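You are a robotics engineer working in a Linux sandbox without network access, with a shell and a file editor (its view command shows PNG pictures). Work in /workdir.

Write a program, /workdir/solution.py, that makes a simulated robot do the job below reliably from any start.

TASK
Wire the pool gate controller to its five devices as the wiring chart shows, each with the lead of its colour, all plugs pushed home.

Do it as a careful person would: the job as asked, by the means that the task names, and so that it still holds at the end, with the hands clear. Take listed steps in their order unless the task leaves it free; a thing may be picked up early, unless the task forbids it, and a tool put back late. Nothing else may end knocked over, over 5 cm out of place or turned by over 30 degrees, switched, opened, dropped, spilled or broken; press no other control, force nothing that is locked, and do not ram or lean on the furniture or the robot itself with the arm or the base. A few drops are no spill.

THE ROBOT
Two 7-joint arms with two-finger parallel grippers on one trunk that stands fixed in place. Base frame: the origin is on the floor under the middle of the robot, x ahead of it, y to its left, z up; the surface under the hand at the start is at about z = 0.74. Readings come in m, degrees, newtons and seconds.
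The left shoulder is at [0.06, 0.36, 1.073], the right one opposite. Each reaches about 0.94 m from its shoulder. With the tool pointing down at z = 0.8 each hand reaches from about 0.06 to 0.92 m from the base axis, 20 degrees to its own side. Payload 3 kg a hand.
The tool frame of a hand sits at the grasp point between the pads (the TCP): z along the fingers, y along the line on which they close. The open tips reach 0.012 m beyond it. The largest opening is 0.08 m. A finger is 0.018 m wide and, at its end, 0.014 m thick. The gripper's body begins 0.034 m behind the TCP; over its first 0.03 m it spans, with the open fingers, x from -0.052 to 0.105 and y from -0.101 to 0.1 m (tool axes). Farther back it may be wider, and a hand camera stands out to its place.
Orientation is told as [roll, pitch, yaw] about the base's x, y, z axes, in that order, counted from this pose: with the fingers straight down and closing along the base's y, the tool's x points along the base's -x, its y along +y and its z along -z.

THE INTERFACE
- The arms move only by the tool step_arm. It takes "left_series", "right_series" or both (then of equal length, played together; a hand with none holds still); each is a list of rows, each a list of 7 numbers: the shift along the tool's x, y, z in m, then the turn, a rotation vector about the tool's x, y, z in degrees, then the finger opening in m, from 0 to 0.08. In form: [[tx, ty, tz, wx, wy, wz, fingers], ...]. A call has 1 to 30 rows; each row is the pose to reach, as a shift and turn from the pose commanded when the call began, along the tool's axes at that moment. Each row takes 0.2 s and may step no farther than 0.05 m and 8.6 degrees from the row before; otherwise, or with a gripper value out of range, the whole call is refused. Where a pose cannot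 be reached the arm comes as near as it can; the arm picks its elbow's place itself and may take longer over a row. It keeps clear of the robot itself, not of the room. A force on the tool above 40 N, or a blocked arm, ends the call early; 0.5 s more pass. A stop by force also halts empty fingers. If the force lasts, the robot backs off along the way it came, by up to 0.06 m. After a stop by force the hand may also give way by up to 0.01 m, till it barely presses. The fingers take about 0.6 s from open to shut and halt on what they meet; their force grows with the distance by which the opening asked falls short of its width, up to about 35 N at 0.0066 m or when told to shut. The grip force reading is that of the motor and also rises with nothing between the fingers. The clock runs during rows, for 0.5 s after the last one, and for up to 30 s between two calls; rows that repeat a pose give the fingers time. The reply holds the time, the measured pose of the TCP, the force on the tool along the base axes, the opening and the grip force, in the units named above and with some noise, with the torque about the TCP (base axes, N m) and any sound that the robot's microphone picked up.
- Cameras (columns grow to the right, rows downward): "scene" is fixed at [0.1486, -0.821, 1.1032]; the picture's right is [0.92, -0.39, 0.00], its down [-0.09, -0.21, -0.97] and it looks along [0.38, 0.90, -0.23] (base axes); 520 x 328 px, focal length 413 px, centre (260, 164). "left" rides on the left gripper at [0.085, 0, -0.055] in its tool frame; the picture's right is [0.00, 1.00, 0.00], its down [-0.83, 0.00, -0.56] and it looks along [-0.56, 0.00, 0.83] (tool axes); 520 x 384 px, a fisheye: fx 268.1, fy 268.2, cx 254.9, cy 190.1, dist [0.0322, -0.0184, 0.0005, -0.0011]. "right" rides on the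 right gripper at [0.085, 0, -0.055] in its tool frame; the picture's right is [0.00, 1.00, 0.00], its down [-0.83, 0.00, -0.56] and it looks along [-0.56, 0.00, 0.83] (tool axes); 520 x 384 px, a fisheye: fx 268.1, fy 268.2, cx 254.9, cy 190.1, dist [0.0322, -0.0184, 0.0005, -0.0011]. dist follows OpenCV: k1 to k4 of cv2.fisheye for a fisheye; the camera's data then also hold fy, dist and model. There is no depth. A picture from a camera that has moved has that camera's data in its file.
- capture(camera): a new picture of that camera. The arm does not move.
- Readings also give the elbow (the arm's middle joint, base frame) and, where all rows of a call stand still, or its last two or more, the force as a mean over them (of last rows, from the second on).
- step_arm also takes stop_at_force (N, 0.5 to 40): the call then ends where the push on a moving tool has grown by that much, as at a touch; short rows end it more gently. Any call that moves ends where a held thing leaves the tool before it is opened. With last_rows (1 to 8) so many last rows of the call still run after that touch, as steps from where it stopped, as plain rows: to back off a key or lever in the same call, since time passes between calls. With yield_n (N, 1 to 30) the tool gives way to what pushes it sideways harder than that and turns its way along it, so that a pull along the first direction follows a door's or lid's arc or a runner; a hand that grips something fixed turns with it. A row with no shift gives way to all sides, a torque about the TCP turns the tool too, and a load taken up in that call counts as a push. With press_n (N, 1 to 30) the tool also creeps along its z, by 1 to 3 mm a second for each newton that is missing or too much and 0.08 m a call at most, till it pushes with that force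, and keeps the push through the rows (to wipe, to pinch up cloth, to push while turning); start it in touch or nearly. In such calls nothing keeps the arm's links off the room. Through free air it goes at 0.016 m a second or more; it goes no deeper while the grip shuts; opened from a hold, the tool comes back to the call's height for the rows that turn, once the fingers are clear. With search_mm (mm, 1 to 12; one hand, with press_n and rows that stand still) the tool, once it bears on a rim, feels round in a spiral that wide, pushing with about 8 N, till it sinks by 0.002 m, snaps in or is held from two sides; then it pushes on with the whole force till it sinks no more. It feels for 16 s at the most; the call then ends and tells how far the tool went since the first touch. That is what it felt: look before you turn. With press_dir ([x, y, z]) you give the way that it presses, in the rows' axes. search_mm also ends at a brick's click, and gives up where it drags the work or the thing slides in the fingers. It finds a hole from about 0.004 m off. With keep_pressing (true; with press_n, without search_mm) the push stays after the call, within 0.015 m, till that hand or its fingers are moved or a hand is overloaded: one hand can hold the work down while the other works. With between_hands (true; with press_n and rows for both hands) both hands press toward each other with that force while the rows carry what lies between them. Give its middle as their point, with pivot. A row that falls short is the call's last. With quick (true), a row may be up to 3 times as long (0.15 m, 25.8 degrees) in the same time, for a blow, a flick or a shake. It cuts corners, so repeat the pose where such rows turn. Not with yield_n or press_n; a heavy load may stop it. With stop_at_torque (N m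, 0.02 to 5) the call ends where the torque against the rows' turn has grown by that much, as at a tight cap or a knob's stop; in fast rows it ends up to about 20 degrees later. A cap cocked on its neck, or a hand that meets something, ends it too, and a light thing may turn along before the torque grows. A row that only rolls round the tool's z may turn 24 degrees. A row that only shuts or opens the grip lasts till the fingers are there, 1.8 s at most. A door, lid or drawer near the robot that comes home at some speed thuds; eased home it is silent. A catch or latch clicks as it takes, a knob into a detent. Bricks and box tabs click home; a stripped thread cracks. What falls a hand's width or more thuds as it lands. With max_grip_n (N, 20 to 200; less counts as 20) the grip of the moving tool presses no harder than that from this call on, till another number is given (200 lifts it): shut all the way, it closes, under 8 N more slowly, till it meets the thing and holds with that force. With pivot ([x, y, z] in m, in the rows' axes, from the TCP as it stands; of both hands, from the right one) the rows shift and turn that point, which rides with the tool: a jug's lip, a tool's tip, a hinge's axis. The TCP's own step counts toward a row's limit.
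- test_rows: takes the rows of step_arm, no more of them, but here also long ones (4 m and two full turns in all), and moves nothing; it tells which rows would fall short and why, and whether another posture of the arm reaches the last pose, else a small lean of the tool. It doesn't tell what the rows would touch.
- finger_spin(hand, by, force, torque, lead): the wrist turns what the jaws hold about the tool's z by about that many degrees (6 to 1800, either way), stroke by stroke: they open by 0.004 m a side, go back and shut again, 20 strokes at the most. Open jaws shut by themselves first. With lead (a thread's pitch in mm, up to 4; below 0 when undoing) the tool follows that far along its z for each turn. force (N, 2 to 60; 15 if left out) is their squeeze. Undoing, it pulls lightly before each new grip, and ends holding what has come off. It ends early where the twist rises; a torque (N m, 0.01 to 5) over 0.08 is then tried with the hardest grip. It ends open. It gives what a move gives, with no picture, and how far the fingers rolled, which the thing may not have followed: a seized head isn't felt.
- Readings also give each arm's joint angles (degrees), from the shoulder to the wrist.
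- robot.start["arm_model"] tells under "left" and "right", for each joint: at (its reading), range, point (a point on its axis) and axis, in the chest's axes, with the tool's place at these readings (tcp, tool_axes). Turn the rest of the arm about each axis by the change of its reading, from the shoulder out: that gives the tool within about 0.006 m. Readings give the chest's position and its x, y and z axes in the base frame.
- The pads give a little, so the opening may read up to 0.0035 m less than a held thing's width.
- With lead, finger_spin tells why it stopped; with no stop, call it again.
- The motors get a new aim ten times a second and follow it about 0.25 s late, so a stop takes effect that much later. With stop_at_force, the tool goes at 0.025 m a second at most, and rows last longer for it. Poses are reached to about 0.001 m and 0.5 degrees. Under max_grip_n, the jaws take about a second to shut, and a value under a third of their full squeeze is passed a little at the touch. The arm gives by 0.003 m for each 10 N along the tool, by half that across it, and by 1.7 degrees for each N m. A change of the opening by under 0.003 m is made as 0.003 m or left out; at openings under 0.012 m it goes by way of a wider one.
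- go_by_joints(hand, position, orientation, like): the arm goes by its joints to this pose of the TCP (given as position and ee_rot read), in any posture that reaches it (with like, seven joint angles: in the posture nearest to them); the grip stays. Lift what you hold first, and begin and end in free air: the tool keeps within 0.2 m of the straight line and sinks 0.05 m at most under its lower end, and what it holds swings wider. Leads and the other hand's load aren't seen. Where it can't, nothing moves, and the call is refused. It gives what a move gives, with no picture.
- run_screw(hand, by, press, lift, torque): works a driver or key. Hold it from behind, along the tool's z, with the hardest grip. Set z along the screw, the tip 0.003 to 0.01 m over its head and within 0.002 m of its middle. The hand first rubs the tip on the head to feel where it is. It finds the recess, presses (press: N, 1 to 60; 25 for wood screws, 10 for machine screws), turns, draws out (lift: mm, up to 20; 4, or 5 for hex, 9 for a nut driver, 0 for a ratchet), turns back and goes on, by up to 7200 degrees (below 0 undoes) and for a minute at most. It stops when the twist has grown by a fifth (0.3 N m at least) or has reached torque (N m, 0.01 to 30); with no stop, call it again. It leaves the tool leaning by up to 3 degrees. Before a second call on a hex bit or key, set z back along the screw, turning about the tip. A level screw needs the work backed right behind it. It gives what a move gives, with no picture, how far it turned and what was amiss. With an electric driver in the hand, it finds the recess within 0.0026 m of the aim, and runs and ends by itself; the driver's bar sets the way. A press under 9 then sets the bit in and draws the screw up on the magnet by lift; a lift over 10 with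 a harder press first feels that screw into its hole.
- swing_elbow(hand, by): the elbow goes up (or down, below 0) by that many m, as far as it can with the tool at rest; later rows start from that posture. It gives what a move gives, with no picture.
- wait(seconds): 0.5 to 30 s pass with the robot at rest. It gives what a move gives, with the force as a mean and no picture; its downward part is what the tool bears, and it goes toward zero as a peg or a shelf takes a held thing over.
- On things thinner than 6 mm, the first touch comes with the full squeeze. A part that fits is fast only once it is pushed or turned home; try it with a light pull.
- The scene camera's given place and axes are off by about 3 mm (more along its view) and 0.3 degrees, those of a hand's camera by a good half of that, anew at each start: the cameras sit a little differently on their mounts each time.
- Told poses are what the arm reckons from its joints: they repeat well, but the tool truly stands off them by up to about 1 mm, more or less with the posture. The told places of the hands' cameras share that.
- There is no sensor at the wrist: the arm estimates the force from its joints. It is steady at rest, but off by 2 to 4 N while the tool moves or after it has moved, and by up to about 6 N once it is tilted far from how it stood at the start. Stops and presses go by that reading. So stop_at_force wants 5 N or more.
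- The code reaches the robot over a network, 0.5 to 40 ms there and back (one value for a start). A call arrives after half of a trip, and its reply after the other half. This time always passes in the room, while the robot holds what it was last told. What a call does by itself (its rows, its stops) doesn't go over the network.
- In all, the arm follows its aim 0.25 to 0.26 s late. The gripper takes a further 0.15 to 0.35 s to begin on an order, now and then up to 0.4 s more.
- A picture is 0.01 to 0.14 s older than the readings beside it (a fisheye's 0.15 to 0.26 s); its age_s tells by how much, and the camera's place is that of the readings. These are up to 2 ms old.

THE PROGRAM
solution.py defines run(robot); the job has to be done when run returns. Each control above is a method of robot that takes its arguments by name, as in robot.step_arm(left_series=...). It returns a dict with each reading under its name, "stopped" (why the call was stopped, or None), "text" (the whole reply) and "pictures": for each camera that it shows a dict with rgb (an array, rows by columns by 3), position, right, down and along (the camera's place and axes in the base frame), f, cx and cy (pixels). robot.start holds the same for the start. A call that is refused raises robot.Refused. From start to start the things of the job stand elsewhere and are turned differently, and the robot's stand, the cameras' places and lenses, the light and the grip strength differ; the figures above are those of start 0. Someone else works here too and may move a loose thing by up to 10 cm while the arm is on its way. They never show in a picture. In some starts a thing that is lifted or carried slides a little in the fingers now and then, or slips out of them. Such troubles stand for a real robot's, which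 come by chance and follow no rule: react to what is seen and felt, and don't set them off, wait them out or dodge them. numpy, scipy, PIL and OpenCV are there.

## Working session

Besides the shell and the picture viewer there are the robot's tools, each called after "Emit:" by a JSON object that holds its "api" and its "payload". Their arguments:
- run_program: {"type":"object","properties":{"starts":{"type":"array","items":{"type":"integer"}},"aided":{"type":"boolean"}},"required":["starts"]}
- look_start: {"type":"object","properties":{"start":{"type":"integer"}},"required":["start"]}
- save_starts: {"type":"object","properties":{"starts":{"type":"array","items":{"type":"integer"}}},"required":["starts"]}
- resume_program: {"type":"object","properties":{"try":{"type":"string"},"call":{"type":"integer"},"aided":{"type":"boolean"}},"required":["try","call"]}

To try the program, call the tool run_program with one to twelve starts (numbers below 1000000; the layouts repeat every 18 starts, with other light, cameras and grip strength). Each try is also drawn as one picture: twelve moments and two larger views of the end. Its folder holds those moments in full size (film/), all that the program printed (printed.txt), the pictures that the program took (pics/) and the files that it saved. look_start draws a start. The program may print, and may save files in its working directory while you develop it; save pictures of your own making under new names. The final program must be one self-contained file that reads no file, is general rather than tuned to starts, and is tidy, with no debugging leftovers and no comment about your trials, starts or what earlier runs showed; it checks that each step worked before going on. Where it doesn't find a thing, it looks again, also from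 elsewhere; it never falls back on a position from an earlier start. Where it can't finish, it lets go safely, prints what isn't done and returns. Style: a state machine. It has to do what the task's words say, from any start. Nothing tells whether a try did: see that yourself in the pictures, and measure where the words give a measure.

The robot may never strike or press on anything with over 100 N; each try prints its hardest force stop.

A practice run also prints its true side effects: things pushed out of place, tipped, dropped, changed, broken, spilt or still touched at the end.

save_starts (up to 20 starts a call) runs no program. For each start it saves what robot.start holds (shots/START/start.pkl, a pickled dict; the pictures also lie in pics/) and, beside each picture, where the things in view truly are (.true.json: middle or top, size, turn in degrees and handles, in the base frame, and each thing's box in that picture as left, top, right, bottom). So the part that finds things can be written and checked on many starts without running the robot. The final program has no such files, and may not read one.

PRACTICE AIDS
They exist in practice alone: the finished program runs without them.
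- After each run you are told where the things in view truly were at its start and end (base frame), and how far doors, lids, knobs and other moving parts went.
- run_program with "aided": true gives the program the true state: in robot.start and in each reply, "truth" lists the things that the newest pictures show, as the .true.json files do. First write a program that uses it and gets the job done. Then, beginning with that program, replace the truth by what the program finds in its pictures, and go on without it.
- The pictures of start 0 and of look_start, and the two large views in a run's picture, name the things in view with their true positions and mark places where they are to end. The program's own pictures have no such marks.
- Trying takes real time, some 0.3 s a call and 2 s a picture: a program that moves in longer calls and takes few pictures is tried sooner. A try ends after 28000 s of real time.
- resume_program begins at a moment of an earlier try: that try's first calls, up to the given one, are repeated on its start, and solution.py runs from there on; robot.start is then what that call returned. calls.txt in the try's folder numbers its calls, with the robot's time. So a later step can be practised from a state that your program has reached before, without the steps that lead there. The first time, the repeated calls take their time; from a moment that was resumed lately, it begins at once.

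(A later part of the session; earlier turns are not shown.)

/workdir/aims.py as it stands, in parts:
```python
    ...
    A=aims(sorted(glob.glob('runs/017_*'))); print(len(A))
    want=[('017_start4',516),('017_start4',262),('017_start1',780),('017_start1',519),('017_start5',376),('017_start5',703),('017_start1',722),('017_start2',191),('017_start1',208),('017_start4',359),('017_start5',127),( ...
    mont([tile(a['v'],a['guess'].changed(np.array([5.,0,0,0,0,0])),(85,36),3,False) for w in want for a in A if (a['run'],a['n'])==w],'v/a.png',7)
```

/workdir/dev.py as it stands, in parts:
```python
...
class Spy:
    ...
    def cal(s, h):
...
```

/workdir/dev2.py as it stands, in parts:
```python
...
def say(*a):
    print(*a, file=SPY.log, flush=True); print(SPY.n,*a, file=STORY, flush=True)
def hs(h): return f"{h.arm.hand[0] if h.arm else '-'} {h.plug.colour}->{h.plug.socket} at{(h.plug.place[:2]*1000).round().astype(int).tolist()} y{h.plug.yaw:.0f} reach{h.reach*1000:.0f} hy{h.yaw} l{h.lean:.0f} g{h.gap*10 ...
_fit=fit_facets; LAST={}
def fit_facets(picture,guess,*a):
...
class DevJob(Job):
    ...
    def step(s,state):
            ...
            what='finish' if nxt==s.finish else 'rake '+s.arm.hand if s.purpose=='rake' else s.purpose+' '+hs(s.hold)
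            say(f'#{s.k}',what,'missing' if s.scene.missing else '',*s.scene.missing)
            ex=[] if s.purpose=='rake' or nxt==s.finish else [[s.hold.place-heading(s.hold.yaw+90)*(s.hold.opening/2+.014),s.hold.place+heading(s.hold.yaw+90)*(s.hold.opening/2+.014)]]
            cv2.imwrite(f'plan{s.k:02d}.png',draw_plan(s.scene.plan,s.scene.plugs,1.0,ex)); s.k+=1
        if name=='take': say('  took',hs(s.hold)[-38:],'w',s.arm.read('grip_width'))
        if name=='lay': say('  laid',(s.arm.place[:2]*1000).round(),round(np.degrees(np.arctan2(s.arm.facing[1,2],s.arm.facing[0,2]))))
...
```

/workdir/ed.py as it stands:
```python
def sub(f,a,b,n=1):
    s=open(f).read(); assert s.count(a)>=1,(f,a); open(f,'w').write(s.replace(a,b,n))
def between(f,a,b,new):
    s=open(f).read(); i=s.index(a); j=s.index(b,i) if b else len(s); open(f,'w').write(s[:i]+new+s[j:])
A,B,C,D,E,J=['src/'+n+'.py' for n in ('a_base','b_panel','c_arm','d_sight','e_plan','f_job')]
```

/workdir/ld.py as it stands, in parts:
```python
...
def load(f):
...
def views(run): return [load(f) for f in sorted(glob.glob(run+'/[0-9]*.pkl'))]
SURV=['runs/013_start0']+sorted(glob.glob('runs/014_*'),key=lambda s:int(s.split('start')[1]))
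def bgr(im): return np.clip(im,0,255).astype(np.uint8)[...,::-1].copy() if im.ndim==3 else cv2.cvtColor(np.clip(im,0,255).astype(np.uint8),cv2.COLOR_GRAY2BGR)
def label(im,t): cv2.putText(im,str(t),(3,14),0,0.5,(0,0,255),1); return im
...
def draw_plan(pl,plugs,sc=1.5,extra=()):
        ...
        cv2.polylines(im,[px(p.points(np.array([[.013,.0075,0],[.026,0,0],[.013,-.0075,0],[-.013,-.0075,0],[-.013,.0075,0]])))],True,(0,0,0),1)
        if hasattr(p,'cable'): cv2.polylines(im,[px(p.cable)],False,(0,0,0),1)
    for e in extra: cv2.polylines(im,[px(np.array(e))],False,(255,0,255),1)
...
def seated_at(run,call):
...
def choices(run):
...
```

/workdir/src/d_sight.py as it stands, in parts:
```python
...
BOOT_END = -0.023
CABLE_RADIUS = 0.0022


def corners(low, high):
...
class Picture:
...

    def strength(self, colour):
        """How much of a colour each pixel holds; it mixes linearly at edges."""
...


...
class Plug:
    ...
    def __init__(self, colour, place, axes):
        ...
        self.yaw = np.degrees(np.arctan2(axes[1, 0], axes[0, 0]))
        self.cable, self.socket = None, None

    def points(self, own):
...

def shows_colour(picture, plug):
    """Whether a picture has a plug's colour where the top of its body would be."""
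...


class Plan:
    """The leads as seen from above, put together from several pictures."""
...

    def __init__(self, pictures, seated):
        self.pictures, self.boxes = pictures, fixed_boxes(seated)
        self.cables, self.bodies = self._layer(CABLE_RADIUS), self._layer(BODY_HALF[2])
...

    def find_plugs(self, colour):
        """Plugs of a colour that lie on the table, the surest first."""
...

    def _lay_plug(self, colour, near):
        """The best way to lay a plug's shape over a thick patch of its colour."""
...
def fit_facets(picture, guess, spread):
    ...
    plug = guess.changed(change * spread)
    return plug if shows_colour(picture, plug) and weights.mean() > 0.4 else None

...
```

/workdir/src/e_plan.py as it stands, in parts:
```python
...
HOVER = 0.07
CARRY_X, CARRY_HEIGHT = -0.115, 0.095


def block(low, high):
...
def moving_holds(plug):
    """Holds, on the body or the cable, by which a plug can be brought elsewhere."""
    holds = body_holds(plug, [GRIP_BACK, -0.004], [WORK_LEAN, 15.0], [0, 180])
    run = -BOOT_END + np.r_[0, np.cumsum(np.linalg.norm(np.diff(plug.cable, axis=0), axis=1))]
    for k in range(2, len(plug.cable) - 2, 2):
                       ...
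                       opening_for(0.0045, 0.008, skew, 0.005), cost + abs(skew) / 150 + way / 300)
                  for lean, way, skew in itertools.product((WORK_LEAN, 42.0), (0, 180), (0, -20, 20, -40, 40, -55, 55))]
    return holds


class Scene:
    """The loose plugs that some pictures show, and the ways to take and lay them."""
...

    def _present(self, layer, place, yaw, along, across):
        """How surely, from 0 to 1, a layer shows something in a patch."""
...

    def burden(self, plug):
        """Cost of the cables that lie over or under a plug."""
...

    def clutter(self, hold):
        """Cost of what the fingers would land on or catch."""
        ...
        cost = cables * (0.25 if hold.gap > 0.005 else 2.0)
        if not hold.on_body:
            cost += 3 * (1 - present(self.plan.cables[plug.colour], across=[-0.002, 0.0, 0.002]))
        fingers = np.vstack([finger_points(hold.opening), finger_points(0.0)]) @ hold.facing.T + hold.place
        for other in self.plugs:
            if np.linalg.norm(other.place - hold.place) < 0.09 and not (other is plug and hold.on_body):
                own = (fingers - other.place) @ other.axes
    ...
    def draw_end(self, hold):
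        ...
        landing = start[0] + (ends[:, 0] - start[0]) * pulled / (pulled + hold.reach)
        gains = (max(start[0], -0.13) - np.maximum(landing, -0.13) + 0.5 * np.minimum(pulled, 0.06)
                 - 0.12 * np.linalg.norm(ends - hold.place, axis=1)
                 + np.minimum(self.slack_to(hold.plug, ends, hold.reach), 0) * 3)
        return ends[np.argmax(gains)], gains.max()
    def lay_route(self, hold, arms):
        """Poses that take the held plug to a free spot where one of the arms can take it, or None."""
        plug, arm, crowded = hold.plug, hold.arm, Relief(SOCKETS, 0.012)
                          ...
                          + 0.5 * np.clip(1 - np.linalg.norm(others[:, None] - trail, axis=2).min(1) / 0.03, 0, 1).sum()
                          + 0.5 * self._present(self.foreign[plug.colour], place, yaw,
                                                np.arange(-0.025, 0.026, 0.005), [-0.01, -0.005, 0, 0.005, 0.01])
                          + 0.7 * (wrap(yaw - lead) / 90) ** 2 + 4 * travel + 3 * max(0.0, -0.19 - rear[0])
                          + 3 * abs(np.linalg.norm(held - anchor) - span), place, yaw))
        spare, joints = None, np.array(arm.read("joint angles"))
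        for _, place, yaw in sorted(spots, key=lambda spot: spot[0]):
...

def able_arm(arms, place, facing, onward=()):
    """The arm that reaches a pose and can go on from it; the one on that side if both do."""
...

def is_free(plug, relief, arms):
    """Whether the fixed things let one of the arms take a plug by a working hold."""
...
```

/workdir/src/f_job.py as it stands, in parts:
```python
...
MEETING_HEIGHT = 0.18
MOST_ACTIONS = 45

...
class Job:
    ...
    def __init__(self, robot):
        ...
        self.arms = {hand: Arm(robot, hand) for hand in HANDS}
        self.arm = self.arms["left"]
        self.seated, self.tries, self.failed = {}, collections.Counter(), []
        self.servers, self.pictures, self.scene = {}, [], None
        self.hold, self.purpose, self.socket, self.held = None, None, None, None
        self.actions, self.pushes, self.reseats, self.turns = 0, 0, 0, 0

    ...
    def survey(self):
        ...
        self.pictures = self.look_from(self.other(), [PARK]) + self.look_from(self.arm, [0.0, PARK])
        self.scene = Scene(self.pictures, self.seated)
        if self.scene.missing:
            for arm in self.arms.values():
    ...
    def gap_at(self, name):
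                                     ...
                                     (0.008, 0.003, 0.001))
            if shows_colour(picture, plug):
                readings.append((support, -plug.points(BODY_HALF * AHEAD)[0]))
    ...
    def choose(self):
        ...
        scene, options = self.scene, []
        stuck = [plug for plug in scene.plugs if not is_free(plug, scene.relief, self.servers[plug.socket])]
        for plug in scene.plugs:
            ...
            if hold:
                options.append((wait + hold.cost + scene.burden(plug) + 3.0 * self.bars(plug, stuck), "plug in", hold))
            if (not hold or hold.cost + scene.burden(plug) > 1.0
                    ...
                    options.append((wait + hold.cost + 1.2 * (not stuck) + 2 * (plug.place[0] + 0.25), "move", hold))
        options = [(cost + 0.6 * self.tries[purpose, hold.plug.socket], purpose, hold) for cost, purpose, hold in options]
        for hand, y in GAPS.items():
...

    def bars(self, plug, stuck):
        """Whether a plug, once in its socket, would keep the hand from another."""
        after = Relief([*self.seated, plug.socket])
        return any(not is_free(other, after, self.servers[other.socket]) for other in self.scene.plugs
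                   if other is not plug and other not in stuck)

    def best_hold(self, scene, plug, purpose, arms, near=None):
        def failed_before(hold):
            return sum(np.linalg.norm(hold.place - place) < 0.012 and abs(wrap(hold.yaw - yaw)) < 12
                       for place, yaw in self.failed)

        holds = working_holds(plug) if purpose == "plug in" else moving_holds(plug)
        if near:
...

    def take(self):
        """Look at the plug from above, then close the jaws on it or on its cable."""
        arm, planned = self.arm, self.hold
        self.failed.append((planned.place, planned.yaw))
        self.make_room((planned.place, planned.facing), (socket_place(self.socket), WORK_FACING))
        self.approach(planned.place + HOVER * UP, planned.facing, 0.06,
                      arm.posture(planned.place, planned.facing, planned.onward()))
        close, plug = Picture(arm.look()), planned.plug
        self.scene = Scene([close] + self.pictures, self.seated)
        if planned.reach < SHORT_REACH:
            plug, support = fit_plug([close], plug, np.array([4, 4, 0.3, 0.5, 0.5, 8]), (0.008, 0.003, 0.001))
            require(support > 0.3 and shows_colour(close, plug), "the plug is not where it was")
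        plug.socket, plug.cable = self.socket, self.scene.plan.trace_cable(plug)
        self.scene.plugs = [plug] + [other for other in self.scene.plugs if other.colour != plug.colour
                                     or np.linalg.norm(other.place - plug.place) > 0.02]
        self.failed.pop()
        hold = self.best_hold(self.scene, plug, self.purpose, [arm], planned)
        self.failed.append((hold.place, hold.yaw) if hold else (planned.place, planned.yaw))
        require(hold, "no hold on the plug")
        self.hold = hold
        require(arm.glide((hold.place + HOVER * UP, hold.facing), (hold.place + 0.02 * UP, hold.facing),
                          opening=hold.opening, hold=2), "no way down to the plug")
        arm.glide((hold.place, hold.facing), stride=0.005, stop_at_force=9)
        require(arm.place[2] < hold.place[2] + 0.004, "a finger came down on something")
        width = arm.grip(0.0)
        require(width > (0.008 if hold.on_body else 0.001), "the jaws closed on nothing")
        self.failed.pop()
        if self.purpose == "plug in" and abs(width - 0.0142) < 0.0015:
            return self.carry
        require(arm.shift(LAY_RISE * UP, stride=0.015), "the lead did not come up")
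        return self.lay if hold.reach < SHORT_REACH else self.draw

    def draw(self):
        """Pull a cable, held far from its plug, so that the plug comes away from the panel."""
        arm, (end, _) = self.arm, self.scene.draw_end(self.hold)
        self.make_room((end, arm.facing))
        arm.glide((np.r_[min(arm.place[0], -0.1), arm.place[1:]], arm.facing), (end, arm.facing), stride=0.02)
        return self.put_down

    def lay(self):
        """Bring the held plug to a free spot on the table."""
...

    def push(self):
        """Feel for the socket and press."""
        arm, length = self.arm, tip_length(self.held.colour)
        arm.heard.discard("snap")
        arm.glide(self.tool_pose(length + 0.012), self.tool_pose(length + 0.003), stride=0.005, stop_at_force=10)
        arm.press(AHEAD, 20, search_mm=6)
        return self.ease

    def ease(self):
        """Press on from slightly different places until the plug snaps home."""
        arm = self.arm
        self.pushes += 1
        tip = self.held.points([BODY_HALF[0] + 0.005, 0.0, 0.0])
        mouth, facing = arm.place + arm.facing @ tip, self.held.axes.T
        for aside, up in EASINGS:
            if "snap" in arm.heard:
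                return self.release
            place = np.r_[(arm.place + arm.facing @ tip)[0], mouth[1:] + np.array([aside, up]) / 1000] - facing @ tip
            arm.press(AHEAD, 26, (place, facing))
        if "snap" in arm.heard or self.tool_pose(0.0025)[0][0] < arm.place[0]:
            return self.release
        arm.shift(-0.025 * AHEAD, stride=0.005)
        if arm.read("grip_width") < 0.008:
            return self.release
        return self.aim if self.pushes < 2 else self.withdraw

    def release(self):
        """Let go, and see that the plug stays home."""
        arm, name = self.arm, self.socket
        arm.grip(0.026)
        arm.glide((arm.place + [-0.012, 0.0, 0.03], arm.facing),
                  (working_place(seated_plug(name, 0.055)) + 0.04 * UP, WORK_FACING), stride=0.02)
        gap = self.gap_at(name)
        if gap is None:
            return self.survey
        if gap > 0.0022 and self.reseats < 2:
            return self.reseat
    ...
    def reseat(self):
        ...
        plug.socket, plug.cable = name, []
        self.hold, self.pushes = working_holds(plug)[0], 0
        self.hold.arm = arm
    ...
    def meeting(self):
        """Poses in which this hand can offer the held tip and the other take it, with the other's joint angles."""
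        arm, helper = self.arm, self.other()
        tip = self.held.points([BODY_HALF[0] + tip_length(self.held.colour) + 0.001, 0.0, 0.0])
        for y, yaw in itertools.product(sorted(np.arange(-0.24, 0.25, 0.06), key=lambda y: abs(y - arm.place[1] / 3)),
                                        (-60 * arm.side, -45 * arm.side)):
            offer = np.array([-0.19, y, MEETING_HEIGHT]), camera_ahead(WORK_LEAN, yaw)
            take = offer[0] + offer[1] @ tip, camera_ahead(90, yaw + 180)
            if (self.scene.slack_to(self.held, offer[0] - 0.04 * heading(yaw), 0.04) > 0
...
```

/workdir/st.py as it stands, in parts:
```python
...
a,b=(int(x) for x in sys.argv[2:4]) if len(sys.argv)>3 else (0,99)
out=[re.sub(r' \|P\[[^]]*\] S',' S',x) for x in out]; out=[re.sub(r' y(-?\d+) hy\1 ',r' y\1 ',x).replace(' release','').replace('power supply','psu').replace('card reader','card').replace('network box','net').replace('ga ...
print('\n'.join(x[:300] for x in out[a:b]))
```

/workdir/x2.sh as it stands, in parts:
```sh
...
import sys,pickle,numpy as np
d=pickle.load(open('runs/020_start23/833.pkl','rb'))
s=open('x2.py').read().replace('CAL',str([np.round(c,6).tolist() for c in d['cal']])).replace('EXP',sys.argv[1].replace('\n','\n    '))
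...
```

```bash
cd /workdir; cat > t14.py <<'E'
from ld import *
run,call=sys.argv[1],int(sys.argv[2]); pts=eval(sys.argv[3])
V=survey_at(run,call); seated=seated_at(run,call); P=[Picture(v) for v in V]; pl=Plan(P,seated)
ims=[]
for p in pts:
    p=np.r_[np.array(p)/1000,0.0075]
    for pic in pl.witnesses(p,3):
        g=grid_of(p[0]+np.arange(0.04,-0.04,-0.0004),p[1]+np.arange(0.05,-0.05,-0.0004),0.0075)
        ims.append(label(bgr(pic.view.sample(pic.view.rgb,g)),pic.view.name))
a=draw_plan(pl,[],1.14)
mont(ims,'v/a.png',3); b=cv2.imread('v/a.png'); w=max(a.shape[1],b.shape[1]); pad=lambda i:np.pad(i,((0,0),(0,w-i.shape[1]),(0,0)))
cv2.imwrite('v/a.png',np.vstack([pad(a),pad(b)]))
E
python t14.py 020_start19 607 "[(-147,185),(-144,-231)]"
```

```text
(no output)
```

View /workdir/v/a.png

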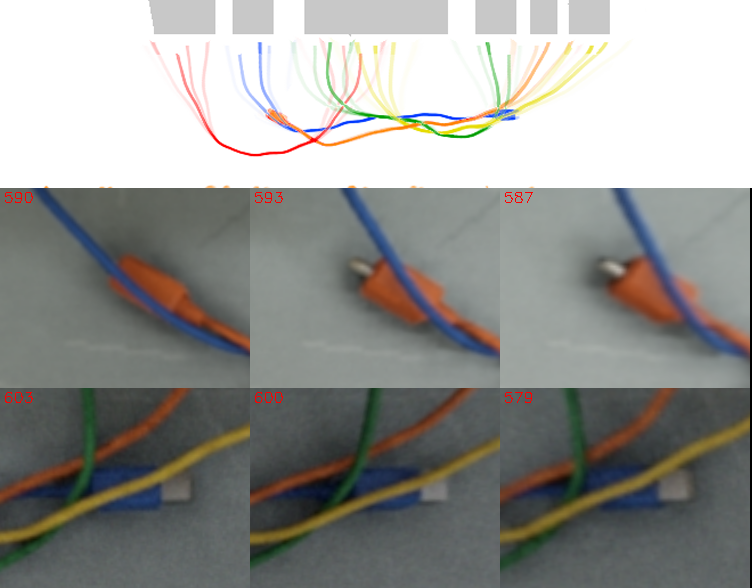

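```bash
cd /workdir; cat > t15.py <<'E'
from ld import *
rows=[]
for run in ['017_start1','017_start2','017_start4','017_start5','020_start18','020_start19','020_start21','020_start22','020_start23','020_start29','015_start0','015_start3']:
  ch=choices(run); H={'left':[], 'right':[]}; W={}
  for call,txt in ch[3:12:2]:
    for view in survey_at(run,call)[:3]:
        free=view.free(); ground = view.on_level(None, 0.0)
        table = free & (ground[..., 0] < 0) & (ground[..., 0] > TABLE_EDGE) & (np.abs(ground[..., 1]) < 0.55)
        white = np.median(view.rgb[table], axis=0); W[view.hand]=white
        red, green, blue = np.moveaxis((view.rgb / np.maximum(white, 1)).astype(np.float32), -1, 0)
        s = cv2.GaussianBlur(np.dstack([red - green, (red + green) / 2 - blue, (red + green + blue) / 3]), (0, 0), 0.6)
        hue = np.degrees(np.arctan2(s[..., 1], s[..., 0])); sat = np.hypot(s[..., 0], s[..., 1]) / (s[..., 2] + 0.05)
        H[view.hand].append(hue[table&(sat>0.5)])
  for h in H:
    if not H[h]: continue
    x=np.concatenate(H[h]); c=ndimage.gaussian_filter1d(np.histogram(x,np.arange(0,101,1))[0].astype(float),1)
    im=np.full((60,400,3),255,np.uint8)
    for k,v in enumerate(c): cv2.rectangle(im,(4*k,59),(4*k+3,59-int(50*v/c.max())),(0,0,0),-1)
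    for m in (40,62.5): cv2.line(im,(int(4*m),0),(int(4*m),60),(0,0,255),1)
    cv2.putText(im,f'{run[4:]} {h[0]} {W[h].astype(int).tolist()}',(0,10),0,0.35,(255,0,0),1); rows.append(im)
mont(rows,'v/a.png',2)
E
python t15.py
```

```text
Traceback (most recent call last):
  File "/workdir/t15.py", line 4, in <module>
    ch=choices(run); H={'left':[], 'right':[]}; W={}
  File "/workdir/ld.py", line 49, in choices
    return [(int(l.split()[0]),l.split(None,1)[1].strip()) for l in open(f'runs/{run}/story.txt') if len(l.split())>1 and l.split()[1].startswith('#')]
                                                                    ~~~~^^^^^^^^^^^^^^^^^^^^^^^^^
FileNotFoundError: [Errno 2] No such file or directory: 'runs/015_start0/story.txt'
```

View /workdir/v/a.png

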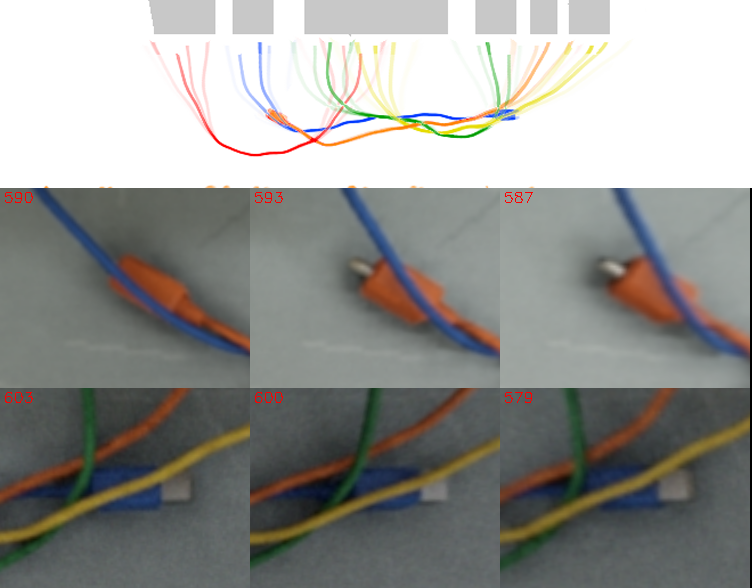

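```bash
cd /workdir; sed -i "s/,'015_start0','015_start3'//" t15.py; python t15.py
```

```text
(no output)
```

View /workdir/v/a.png

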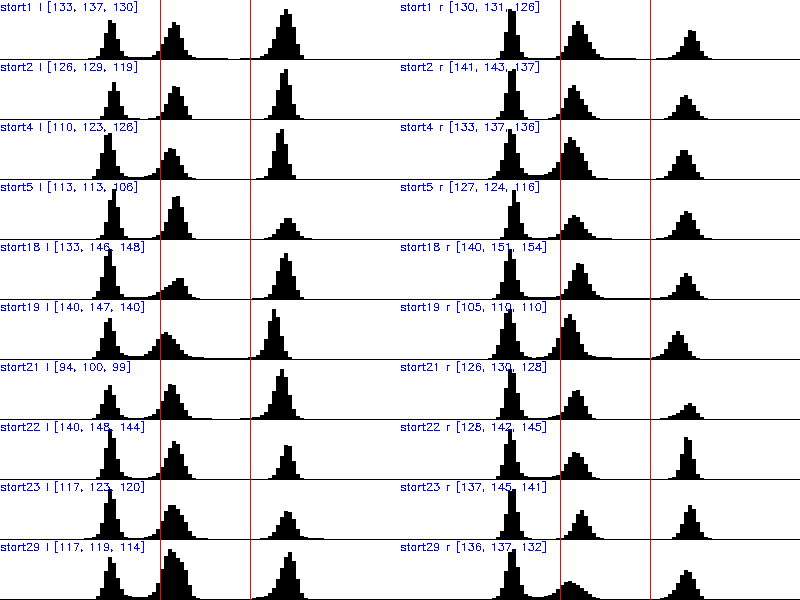

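```bash
cd /workdir; cat > t15.py <<'E'
from ld import *
PP=pickle.load(open('pp.pkl','rb'))
out=[]
sets=[]
for r in SURV:
    V=views(r)[2:8]
    for v in V: v.settle(np.zeros(6),Frame(*PP[r]))
    sets.append((r,V))
for run in ['017_start1','020_start18','020_start19','020_start21','020_start22','020_start23','020_start29']:
    sets.append((run,[v for call,_ in choices(run)[0:10:3] for v in survey_at(run,call)[:3]]))
for run,V in sets:
  H={'left':[], 'right':[]}
  for view in V:
        free=view.free(); ground = view.on_level(None, 0.0)
        table = free & (ground[..., 0] < 0) & (ground[..., 0] > TABLE_EDGE) & (np.abs(ground[..., 1]) < 0.55)
        if table.sum()<3000: continue
        white = np.median(view.rgb[table], axis=0)
        red, green, blue = np.moveaxis((view.rgb / np.maximum(white, 1)).astype(np.float32), -1, 0)
        s = cv2.GaussianBlur(np.dstack([red - green, (red + green) / 2 - blue, (red + green + blue) / 3]), (0, 0), 0.6)
        hue = np.degrees(np.arctan2(s[..., 1], s[..., 0])); sat = np.hypot(s[..., 0], s[..., 1]) / (s[..., 2] + 0.05)
        m=table&(sat>0.35); H[view.hand].append(np.c_[hue[m]%360,sat[m]])
  for h in H:
    x=np.concatenate(H[h]); c=ndimage.gaussian_filter1d(np.histogram(x[:,0],np.arange(0,361,1))[0].astype(float),1.5)
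    pk=[a+np.argmax(c[a:b])+.5 for a,b in ((15,36),(37,58),(60,100),(130,200),(210,280))]
    out.append(pk+[np.percentile(x[np.abs(x[:,0]-p)<5,1],80) for p in pk])
out=np.array(out); np.set_printoptions(precision=2,suppress=True,linewidth=150)
print(np.percentile(out[:26],[0,10,50,90,100],axis=0)); print(np.percentile(out[26:],[0,10,50,90,100],axis=0))
E
python t15.py
```

```text
[[ 26.5   42.5   70.5  159.5  245.5    1.14   0.89   0.72   0.56   0.7 ]
 [ 27.5   42.5   70.5  161.   246.5    1.19   0.95   0.74   0.6    0.73]
 [ 27.5   43.5   71.5  163.5  247.5    1.24   1.01   0.79   0.63   0.77]
 [ 28.5   44.5   73.5  164.5  248.5    1.33   1.07   0.82   0.68   0.82]
 [ 28.5   45.5   73.5  165.5  248.5    1.37   1.08   0.87   0.69   0.85]]
[[ 27.5   41.5   68.5  161.5  245.5    1.09   0.91   0.7    0.56   0.67]
 [ 27.5   42.5   69.5  162.5  246.5    1.1    0.93   0.72   0.58   0.69]
 [ 27.5   43.    71.5  163.5  248.5    1.16   0.99   0.74   0.6    0.73]
 [ 28.5   44.5   72.5  165.2  248.5    1.22   1.07   0.82   0.64   0.77]
 [ 28.5   44.5   72.5  166.5  249.5    1.26   1.13   0.83   0.64   0.79]]
```

```bash
cd /workdir; python - <<'E'
from ed import *
between(D,'TINTS = {','TABLE_EDGE','''TINTS = {"red": (27.7, 1.15), "orange": (43.3, 0.95), "yellow": (71.5, 0.75),
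         "green": (163.5, 0.55), "blue": (-112.5, 0.72)}
''')
E
(python t13.py 020_start19 020_start22 020_start18 020_start29 020_start23 020_start21); python - <<'E'
import pickle,numpy as np
R=pickle.load(open('/workdir/cand.pkl','rb'))
T=np.array([r[6:10] for r in R if r[3]]); F=np.array([r[6:10] for r in R if not r[3]])
print(len(T),len(F)); print(np.percentile(T,[0,1,3,10,50],axis=0)); print(np.percentile(F,[50,90,97,99,100],axis=0))
f=lambda r:print(r[0][-2:],r[1],r[2],'T' if r[3] else 'F',*map(float,r[6:10]),r[10])
for r in R:
    if r[3] and (r[6]<0.65 or r[7]<0.4 or r[8]<0.5) or not r[3] and (r[6]>0.55 or r[8]>0.48): f(r)
E
```

```text
534 875
[[0.37   0.25   0.     0.38  ]
 [0.6165 0.3899 0.4365 0.6431]
 [0.75   0.5    0.6399 0.8299]
 [0.88   0.613  0.9    0.95  ]
 [0.92   0.93   1.     1.    ]]
[[0.42   0.38   0.27   0.38  ]
 [0.49   0.46   0.406  0.67  ]
 [0.52   0.48   0.44   0.81  ]
 [0.58   0.5    0.5026 0.8726]
 [0.61   0.56   0.59   0.94  ]]
19 43 yellow T 0.92 0.5 0.39 0.39 [-84, 416]
19 111 green T 0.4 0.43 0.0 0.46 [-104, -160]
19 177 yellow F 0.56 0.46 0.27 0.74 [-155, -17]
19 219 orange F 0.53 0.12 0.56 0.59 [-155, -32]
19 277 orange F 0.59 0.44 0.39 0.81 [-164, 14]
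19 393 orange T 0.75 0.38 0.9 0.96 [-147, 197]
19 449 orange T 0.76 0.61 0.38 0.62 [-148, 174]
19 553 blue T 0.43 0.58 0.42 0.85 [-144, -234]
22 179 red T 0.55 0.81 0.59 1.0 [-165, 222]
22 494 yellow F 0.6 0.35 0.0 0.0 [-6, -229]
22 563 yellow F 0.61 0.35 0.0 0.0 [-6, -235]
22 664 yellow F 0.59 0.0 0.0 0.02 [-6, -260]
22 664 blue T 0.37 0.41 0.09 0.38 [-143, 34]
18 42 red T 0.92 0.36 0.99 0.99 [-121, -330]
18 42 yellow T 0.5 0.5 0.47 0.88 [-86, 90]
18 42 orange T 0.96 0.33 0.89 0.89 [-41, -319]
18 42 orange F 0.46 0.0 0.51 0.73 [52, -256]
18 42 blue T 0.94 0.31 0.84 0.85 [-60, -253]
18 42 blue F 0.51 0.4 0.53 0.53 [-25, 272]
18 760 yellow F 0.47 0.33 0.53 0.61 [-132, -208]
18 852 red F 0.6 0.33 0.43 0.43 [-121, -10]
18 852 yellow F 0.46 0.38 0.54 0.55 [-131, -208]
18 894 red F 0.6 0.26 0.46 0.65 [-121, -10]
29 41 orange T 0.6 0.25 0.48 0.48 [-138, 373]
29 765 orange F 0.44 0.3 0.59 0.62 [-122, -185]
29 881 orange F 0.44 0.32 0.49 0.49 [-142, -234]
23 42 blue T 0.89 0.34 0.99 0.99 [-146, -227]
23 252 blue T 0.67 0.65 0.42 0.78 [-142, -212]
23 524 yellow F 0.47 0.33 0.5 0.79 [-148, -60]
23 762 blue F 0.61 0.33 0.24 0.24 [-260, 201]
21 41 yellow F 0.58 0.43 0.0 0.48 [-18, -44]
21 41 yellow F 0.49 0.31 0.53 0.63 [-71, 56]
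21 41 orange F 0.53 0.43 0.5 0.58 [-47, 21]
21 41 orange F 0.59 0.42 0.0 0.58 [-30, -41]
21 175 orange F 0.56 0.41 0.06 0.4 [-87, 294]
21 225 orange F 0.58 0.42 0.06 0.43 [-86, 296]
21 277 orange F 0.58 0.42 0.06 0.43 [-87, 295]
21 373 yellow F 0.5 0.48 0.51 0.51 [-170, 155]
21 373 orange F 0.46 0.42 0.51 0.53 [-197, 193]
21 608 orange F 0.57 0.35 0.26 0.26 [-257, 134]
```

```bash
cd /workdir; cp -r src src_020; python - <<'E'
from ed import *
# --- sight
sub(D,'''    def strength(self, colour):''','''    def foreign(self, colour):
        """Cover by the leads of all other colours."""
        return np.max([cover for other, cover in self.cover.items() if other != colour], axis=0)

    def strength(self, colour):''')
sub(D,'''        self.cable, self.socket = None, None
''','''        self.cable, self.socket, self.covered, self.seen = None, None, None, True
''')
between(D,'def shows_colour','class Plan','''def colour_share(picture, plug):
    """How much of the top of a plug's body has the plug's colour in a picture."""
    top = plug.points(grid_of(np.linspace(-0.011, 0.011, 9), np.linspace(-0.005, 0.005, 5), BODY_HALF[2]))
    return picture.view.sample(picture.cover[plug.colour], top).mean()


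def cover_along(picture, plug):
    """How surely, from 0 to 1, another lead lies over a plug at each of its STATIONS."""
    top = grid_of(STATIONS, [-0.004, 0.0, 0.004], BODY_HALF[2])
    top[np.abs(STATIONS) > BODY_HALF[0], :, 1:] = 0.0, 0.002
    foreign = picture.view.sample(picture.foreign(plug.colour), plug.points(top))
    return np.clip(3 * ndimage.uniform_filter1d(foreign, 3, axis=0).max(1) - 1.2, 0, 1)


''')
sub(D,'CABLE_RADIUS = 0.0022\n','CABLE_RADIUS = 0.0022\nSTATIONS = np.arange(-0.032, 0.023, 0.001)\n')
sub(D,'return plug if shows_colour(picture, plug) and','return plug if colour_share(picture, plug) > 0.4 and')
between(D,'    def find_plugs','    def _lay_plug','''    def find_plugs(self, colour, count):
        """Patches of a colour that may be plugs lying on the table, each with its merit from 0 to 3."""
        left, grid, found = self.bodies[colour].copy(), grid_of(self.X, self.Y, BODY_HALF[2]), []
        for _ in range(count + 4):
            thick = cv2.GaussianBlur(left, (0, 0), 0.005 / self.PITCH)
            if thick.max() < 0.36 or sum(merit > 2.2 for merit, _ in found) >= count:
                break
            plug = self._lay_plug(colour, grid[np.unravel_index(np.argmax(thick), thick.shape)])
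            pictures = self.witnesses(plug.place)
            if pictures:
                plug, support = fit_plug(pictures, plug, np.array([4, 4, 0.3, 0.5, 0.5, 8]))
                found.append((thick.max() + support + colour_share(pictures[0], plug), plug))
            left[box_distance((grid - plug.place) @ plug.axes, [BOOT_END, 0, 0], BODY_HALF * [1, 0, 0]) < 0.015] = 0
        return found

    def find_exit(self, colour):
        """A stand-in for a plug, where its cable runs off the table or between the housings; else None."""
        grid = grid_of(self.X, self.Y, BODY_HALF[2])
        beyond = np.maximum(TABLE_EDGE + 0.012 - grid[..., 0], grid[..., 0]) * (self.cables[colour] > 0.6)
        place = grid[np.unravel_index(np.argmax(beyond), beyond.shape)]
        ends = [Plug(colour, place - BOOT_END * heading(yaw), turn("z", yaw)) for yaw in range(0, 360, 30)]
        return max(ends, key=lambda end: len(self.trace_cable(end))) if beyond.max() > 0 else None

''')
# --- plan
sub(E,'''    holds = body_holds(plug, [GRIP_BACK, -0.004], [WORK_LEAN, 15.0], [0, 180])
''','''    holds = body_holds(plug, [GRIP_BACK, -0.004], [WORK_LEAN, 15.0], [0, 180])
''')
sub(E,'''(0, -20, 20, -40, 40, -55, 55))]
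    return holds
''','''(0, -20, 20, -40, 40, -55, 55))]
    return [hold for hold in holds if plug.seen or hold.reach >= SHORT_REACH]
''')
between(E,'    def __init__(self, pictures, seated):\n        self.plan','    def _present','''    def __init__(self, pictures, seated, phantoms):
        self.plan, self.relief, self.plugs = Plan(pictures, seated), Relief(seated), []
        self.seated, self.doubtful = set(seated), []
        for colour, (port, device, _) in CHART.items():
            sockets = [name for name in (device, port) if name not in seated]
            plugs = self._loose_plugs(colour, len(sockets), phantoms)
            plugs.sort(key=lambda plug: -plug.place[1] * SOCKETS[device][0])
            if len(plugs) < len(sockets):
                sockets.sort(key=lambda name: sum(abs(SOCKETS[name][0] - plug.place[1]) for plug in plugs))
            for plug, socket in zip(plugs, sockets):
                self.adopt(plug, socket)
        self.any_cable = np.max(list(self.plan.cables.values()), axis=0)
        self.foreign = {colour: np.max([layer for other, layer in self.plan.cables.items() if other != colour], axis=0)
                        for colour in TINTS}

    def _loose_plugs(self, colour, count, phantoms):
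        """The likeliest plugs of a colour; `phantoms` are those that a close look did not bear out."""
        def discount(plug):
            return 0.4 * sum(other.colour == colour and np.linalg.norm(other.place - plug.place) < 0.02
                             for other in phantoms)

        found = sorted(((merit - discount(plug), plug) for merit, plug in self.plan.find_plugs(colour, count)),
                       key=lambda pair: -pair[0])[:count]
        if sum(merit > SURE_MERIT for merit, _ in found) < count:
            self.doubtful.append(colour)
        plugs = [plug for merit, plug in found if merit > LEAST_MERIT]
        if len(plugs) < count:
            for stand_in in filter(None, [self.plan.find_exit(colour)] + [plug for _, plug in found[len(plugs):]]):
                stand_in.seen = False
                return plugs + [stand_in]
        return plugs

    def adopt(self, plug, socket):
        """Enter a plug as the one for a socket, in place of an earlier sighting."""
        plug.socket, plug.cable = socket, self.plan.trace_cable(plug)
        plug.covered = sum((cover_along(picture, plug) for picture in self.plan.witnesses(plug.place, 1)), 0 * STATIONS)
        self.plugs = [plug] + [other for other in self.plugs
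                               if other.colour != plug.colour or np.linalg.norm(other.place - plug.place) > 0.02]

''')
sub(E,'CARRY_X, CARRY_HEIGHT = -0.115, 0.095\n','CARRY_X, CARRY_HEIGHT = -0.115, 0.095\nSURE_MERIT, LEAST_MERIT = 1.7, 1.3\n')
between(E,'    def burden(self','    def clutter','')
sub(E,'''        if not hold.on_body:
            cost += 3 * (1 - present(self.plan.cables[plug.colour], across=[-0.002, 0.0, 0.002]))
''','''        if hold.on_body:
            cost += 0.6 * plug.covered.max() + 2.4 * plug.covered[np.abs(STATIONS + hold.reach) < 0.013].max()
        else:
            cost += 3 * (1 - present(self.plan.cables[plug.colour], across=[-0.002, 0.0, 0.002]))
''')
sub(E,'''            if np.linalg.norm(other.place - hold.place) < 0.09 and not (other is plug and hold.on_body):''',
'''            if other.seen and np.linalg.norm(other.place - hold.place) < 0.09 and not (other is plug and hold.on_body):''')
between(E,'        gains = (max(start','                 + np.minimum(self.slack','''        gains = (off_band(start[0]) - off_band(landing) + 0.7 * np.minimum(pulled, 0.06 if hold.plug.seen else 0.2)
                 - 0.12 * np.linalg.norm(ends - hold.place, axis=1)
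''')
sub(E,'''class Scene:''','''def off_band(x):
    """Distance from the strip of the table on which a plug is easy to take."""
    return np.maximum(np.abs(x + 0.17) - 0.04, 0)


class Scene:''')
sub(E,'''+ 0.5 * self._present(self.foreign[plug.colour], place, yaw,
                                                np.arange''','''+ self._present(self.foreign[plug.colour], place, yaw,
                                          np.arange''')
between(E,'        spare, joints = None','def able_arm','''        spares, joints = [], np.array(arm.read("joint angles"))
        for cost, place, yaw in sorted(spots, key=lambda spot: spot[0]):
            end = hold.laying(place, yaw)
            route = [out, (end[0] + LAY_RISE * UP, end[1]), end]
            spin = turn_between(out[1], end[1])
            if (np.linalg.norm(spin) > 110 or not self.relief.admits(*end, hold.opening) or not all(
                    self.relief.admits(out[0] + share * (route[1][0] - out[0]), turn_by(share * spin) @ out[1], 0.015)
                    for share in (0.25, 0.5, 0.75))):
                continue
            ready = working_holds(Plug(plug.colour, place, turn("z", yaw)))[0]
            if (crowded.admits(ready.place, ready.facing, ready.opening)
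                    and able_arm(arms, ready.place, ready.facing, ready.onward())
                    and arm.reaches(*end) and arm.follow(route, joints) is not None):
                return route
            spares.append((cost + 10 * abs(place[1] - SOCKETS[plug.socket][0]) + abs(yaw) / 100, route))
        return next((route for _, route in sorted(spares, key=lambda spare: spare[0])
                     if arm.reaches(*route[-1]) and arm.follow(route, joints) is not None), None)


''')
sub(E,'''"""Poses that take the held plug to a free spot where one of the arms can take it, or None."""''',
'''"""Poses that take the held plug to a free spot where one of the arms can take it.

        Failing that they bring it nearer to its socket; failing that too, None.
        """''')
# --- job
sub(J,'self.seated, self.tries, self.failed = {}, collections.Counter(), []','self.seated, self.tries, self.failed, self.phantoms = {}, collections.Counter(), [], []')
sub(J,'Scene(self.pictures, self.seated)','Scene(self.pictures, self.seated, self.phantoms)',9)
sub(J,'if self.scene.missing:','if self.scene.doubtful:')
sub(J,'if shows_colour(picture, plug):','if colour_share(picture, plug) > 0.4:')
between(J,'        stuck = [plug for plug in scene.plugs if not','        options = [(cost + 0.6','''        stuck = [plug for plug in scene.plugs if plug.seen and not is_free(
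            plug, scene.relief, self.servers[plug.socket] if self.tries["move", plug.socket] < 3 else None)]
        for plug in scene.plugs:
            wait = 0.0 if plug in stuck else self.order_cost(plug) + 6.0 * bool(stuck) + 6.0 * (not plug.seen)
            hold = plug.seen and self.best_hold(scene, plug, "plug in", self.servers[plug.socket])
            if hold:
                options.append((wait + hold.cost + 3.0 * self.bars(plug, stuck), "plug in", hold))
            if not hold or hold.cost > 1.0 or not is_free(plug, Relief(SOCKETS), self.servers[plug.socket]):
                hold = self.best_hold(scene, plug, "move", self.arms.values())
                if hold:
                    options.append((wait + hold.cost + 1.2 * (not stuck) + 2 * (plug.place[0] + 0.25), "move", hold))
''')
between(J,'        return any(not is_free(other','    def best_hold','''        return any(is_free(other, self.scene.relief) and not is_free(other, after) for other in self.scene.plugs
                   if other is not plug and other.seen)

''')
sub(J,'def bars(self, plug, stuck):','def bars(self, plug):'); sub(J,'self.bars(plug, stuck)','self.bars(plug)')
between(J,'            return sum(np.linalg.norm(hold.place - place) < 0.012','        holds = working_holds(plug) if','''            return sum((np.linalg.norm(hold.place - other.place) < 0.015) * (hold.plug.colour == other.plug.colour)
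                       * (0.5 + 0.7 * (abs(wrap(hold.yaw - other.yaw)) < 12 and hold.gap == other.gap))
                       for other in self.failed)

''')
between(E,'def is_free',None,'''def is_free(plug, relief, arms=None):
    """Whether the fixed things leave room for a working hold on a plug, by one of `arms` if given."""
    return any(relief.admits(hold.place, hold.facing, hold.opening)
               and (arms is None or able_arm(arms, hold.place, hold.facing, hold.onward()))
               for hold in working_holds(plug)[::4])
''')
between(J,'    def take(self):','    def draw(self)','''    def take(self):
        """Look at the plug from close above and settle on a hold."""
        arm, planned, plug = self.arm, self.hold, self.hold.plug
        self.failed.append(planned)
        self.make_room((planned.place, planned.facing), (socket_place(self.socket), WORK_FACING))
        self.approach(planned.place + HOVER * UP, planned.facing, 0.06,
                      arm.posture(planned.place, planned.facing, planned.onward()))
        self.failed.pop()
        close = Picture(arm.look())
        self.pictures.append(close)
        self.scene = Scene(self.pictures, self.seated, self.phantoms)
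        if planned.reach < SHORT_REACH:
            plug, support = fit_plug([close], plug, np.array([4, 4, 0.3, 0.5, 0.5, 8]), (0.008, 0.003, 0.001))
            if support + colour_share(close, plug) < 0.8:
                self.phantoms.append(planned.plug)
                raise Trouble("the plug is not where it seemed to be")
        self.scene.adopt(plug, self.socket)
        self.hold = self.best_hold(self.scene, plug, self.purpose, [arm], planned)
        if not self.hold:
            self.failed.append(planned)
        elif self.hold.cost < planned.cost + 1.2 or len(self.pictures) > self.surveyed + 1:
            return self.grasp
        return self.choose if len(self.pictures) <= self.surveyed + 1 else self.survey

    def grasp(self):
        """Close the jaws on the plug or on its cable."""
        arm, hold = self.arm, self.hold
        self.failed.append(hold)
        require(arm.glide((hold.place + HOVER * UP, hold.facing), (hold.place + 0.02 * UP, hold.facing),
                          opening=hold.opening, hold=2), "no way down to the plug")
        arm.glide(*[(hold.place + over * UP, hold.facing) for over in (0.003, 0.001, 0.0)],
                  stride=0.005, stop_at_force=9)
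        require(arm.place[2] < hold.place[2] + 0.004, "a finger came down on something")
        width = arm.grip(0.0)
        require(width > (0.008 if hold.on_body else 0.001), "the jaws closed on nothing")
        require(width < (0.017 if hold.on_body else 0.0055), "the jaws closed on more than the lead")
        self.failed.pop()
        if self.purpose == "plug in" and abs(width - 0.0142) < 0.0015:
            return self.carry
        require(arm.shift(LAY_RISE * UP, stride=0.015), "the lead did not come up")
        return self.lay if hold.reach < SHORT_REACH else self.draw

''')
sub(J,'''            self.scene = Scene(self.pictures, self.seated, self.phantoms)
        return self.choose''','''            self.scene = Scene(self.pictures, self.seated, self.phantoms)
        self.close_looks = 0
        return self.choose''')
sub(J,'''        self.pictures.append(close)
''','''        self.pictures.append(close)
        self.close_looks += 1
''')
sub(J,'len(self.pictures) > self.surveyed + 1','self.close_looks > 1')
sub(J,'self.choose if len(self.pictures) <= self.surveyed + 1 else self.survey','self.survey if self.close_looks > 1 else self.choose')
sub(J,'self.actions, self.pushes, self.reseats, self.turns = 0, 0, 0, 0','self.actions = self.close_looks = self.pushes = self.reseats = self.turns = 0')
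between(J,'    def push(self):','    def release(self)','''    def push(self):
        """Feel for the socket and press."""
        arm, length = self.arm, tip_length(self.held.colour)
        self.pushes += 1
        arm.heard.discard("snap")
        arm.glide(self.tool_pose(length + 0.012), self.tool_pose(length + 0.003), stride=0.005, stop_at_force=10)
        arm.press(AHEAD, 20, search_mm=6)
        short, *aside = self.tool_pose(0.0)[0] - arm.place
        missed = short > length - (0.003 if np.hypot(*aside) > 0.005 else 0.0)
        return self.back_off if missed and "snap" not in arm.heard else self.ease

    def ease(self):
        """Press on from slightly different places until the plug snaps home."""
        arm = self.arm
        tip = self.held.points([BODY_HALF[0] + 0.005, 0.0, 0.0])
        mouth, facing = arm.place + arm.facing @ tip, self.held.axes.T
        for aside, up in EASINGS:
            if "snap" in arm.heard:
                break
            place = np.r_[(arm.place + arm.facing @ tip)[0], mouth[1:] + np.array([aside, up]) / 1000] - facing @ tip
            arm.press(AHEAD, 22, (place, facing))
        if "snap" in arm.heard:
            return self.release
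        plug = fit_facets(Picture(arm.look()), self.in_hand(), np.array([4, 1, 2.5, 0.01, 0.5, 1])) or self.in_hand()
        inside = plug.points([BODY_HALF[0] + tip_length(plug.colour), 0.0, 0.0])[0]
        return self.release if inside > 0.003 else self.back_off

    def back_off(self):
        """Draw the tip away from the face, to aim again or to take the plug afresh."""
        arm = self.arm
        arm.shift(-0.025 * AHEAD, stride=0.005)
        if arm.read("grip_width") < 0.008:
            return self.release
        return self.aim if self.pushes < 2 else self.withdraw

''')
sub(J,'self.hold, self.pushes = working_holds(plug)[0], 0','self.hold, self.pushes = working_holds(plug)[0], 1')
sub(J,'camera_ahead(90, yaw + 180)','camera_ahead(89, yaw + 180)')
sub(J,'''        arm = self.arm
        self.actions += 1
        if arm.opening == 0''','''        arm, helper = self.arm, self.other()
        self.actions += 1
        if helper.opening == 0:
            helper.grip(0.034)
        if arm.opening == 0''')
sub(J,'MOST_ACTIONS = 45','MOST_ACTIONS = 60')
sub('dev2.py',"'missing' if s.scene.missing else '',*s.scene.missing","'doubt' if s.scene.doubtful else '',*s.scene.doubtful")
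sub('dev2.py',"if name=='take': say(","if name=='take' and nxt!=s.grasp: say('  replan',s.hold and round(s.hold.cost,1))\n        if name=='grasp': say(")
sub('dev2.py',"reach{h.reach*1000:.0f} hy","{'' if h.plug.seen else 'UNSEEN '}reach{h.reach*1000:.0f} hy")
sub('dev2.py',"if hasattr(p,'cable')","if p.cable is not None"); sub('ld.py',"if hasattr(p,'cable')","if p.cable is not None")
sub('st.py',"'take a finger","'grasp a finger")
E
grep -n "shows_colour\|burden\|missing" src/*.py
cat > t16.py <<'E'
from ld import *
import types
exec('def hs'+open('dev2.py').read().split('def hs')[1].split('\n')[0])
def job_at(run,call):
    V=survey_at(run,call); cal={v.hand:v.d['cal'] for v in V}
    st=pickle.load(open('shots/0/start.pkl','rb'))
    j=Job(types.SimpleNamespace(start=st))
    for h,a in j.arms.items(): a.settle(np.array(cal[h][0]),Frame(*cal[h][1]))
    for name in SOCKETS: j.servers[name]=[arm for arm in j.arms.values() if all(arm.reaches(working_place(seated_plug(name, out)), WORK_FACING) for out in (-0.01, 0.06))]
    j.seated=seated_at(run,call); j.pictures=[Picture(v) for v in V]; j.scene=Scene(j.pictures,j.seated,[]); return j
if __name__=='__main__':
  ims=[]
  for a in sys.argv[1:]:
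    run,call=a.split(':'); t=time.time(); j=job_at(run,int(call)); t1=time.time(); nx=j.choose()
    print(a,j.scene.doubtful,nx.__name__,j.purpose,j.hold and hs(j.hold),round(t1-t,1),round(time.time()-t1,1))
    ex=[]
    if j.hold:
        h=j.hold; ex=[[h.place-heading(h.yaw+90)*(h.opening/2+.014),h.place+heading(h.yaw+90)*(h.opening/2+.014)]]
        if h.reach>=SHORT_REACH: ex.append([h.place,j.scene.draw_end(h)[0]])
    ims.append(label(draw_plan(j.scene.plan,j.scene.plugs,1.3,ex),a))
  mont(ims,'v/a.png',1)
E
python t16.py 020_start19:607 020_start22:664 020_start18:742 020_start22:607
```

```text
020_start19:607 [] take plug in l orange->STRIKE at[-148, 175] y60 reach8 hy60 l35 g6 o28 c3.3 3.7 0.3
020_start22:664 ['blue'] take move r blue->READER at[-290, -58] y150 UNSEEN reach263 hy-90 l35 g1 o14 c2.1 3.3 0.1
020_start18:742 [] take move l orange->STRIKE at[-168, 197] y87 reach71 hy77 l35 g1 o14 c2.5 1.5 0.4
020_start22:607 ['blue'] take plug in r red->POWER at[-229, -21] y-66 reach8 hy-66 l35 g2 o28 c0.0 3.5 0.1Traceback (most recent call last):
  File "<stdin>", line 285, in <module>
  File "/workdir/ed.py", line 2, in sub
    s=open(f).read(); assert s.count(a)>=1,(f,a); open(f,'w').write(s.replace(a,b,n))
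                             ^^^^^^^^^^^^^
AssertionError: ('dev2.py', "if hasattr(p,'cable')")
```

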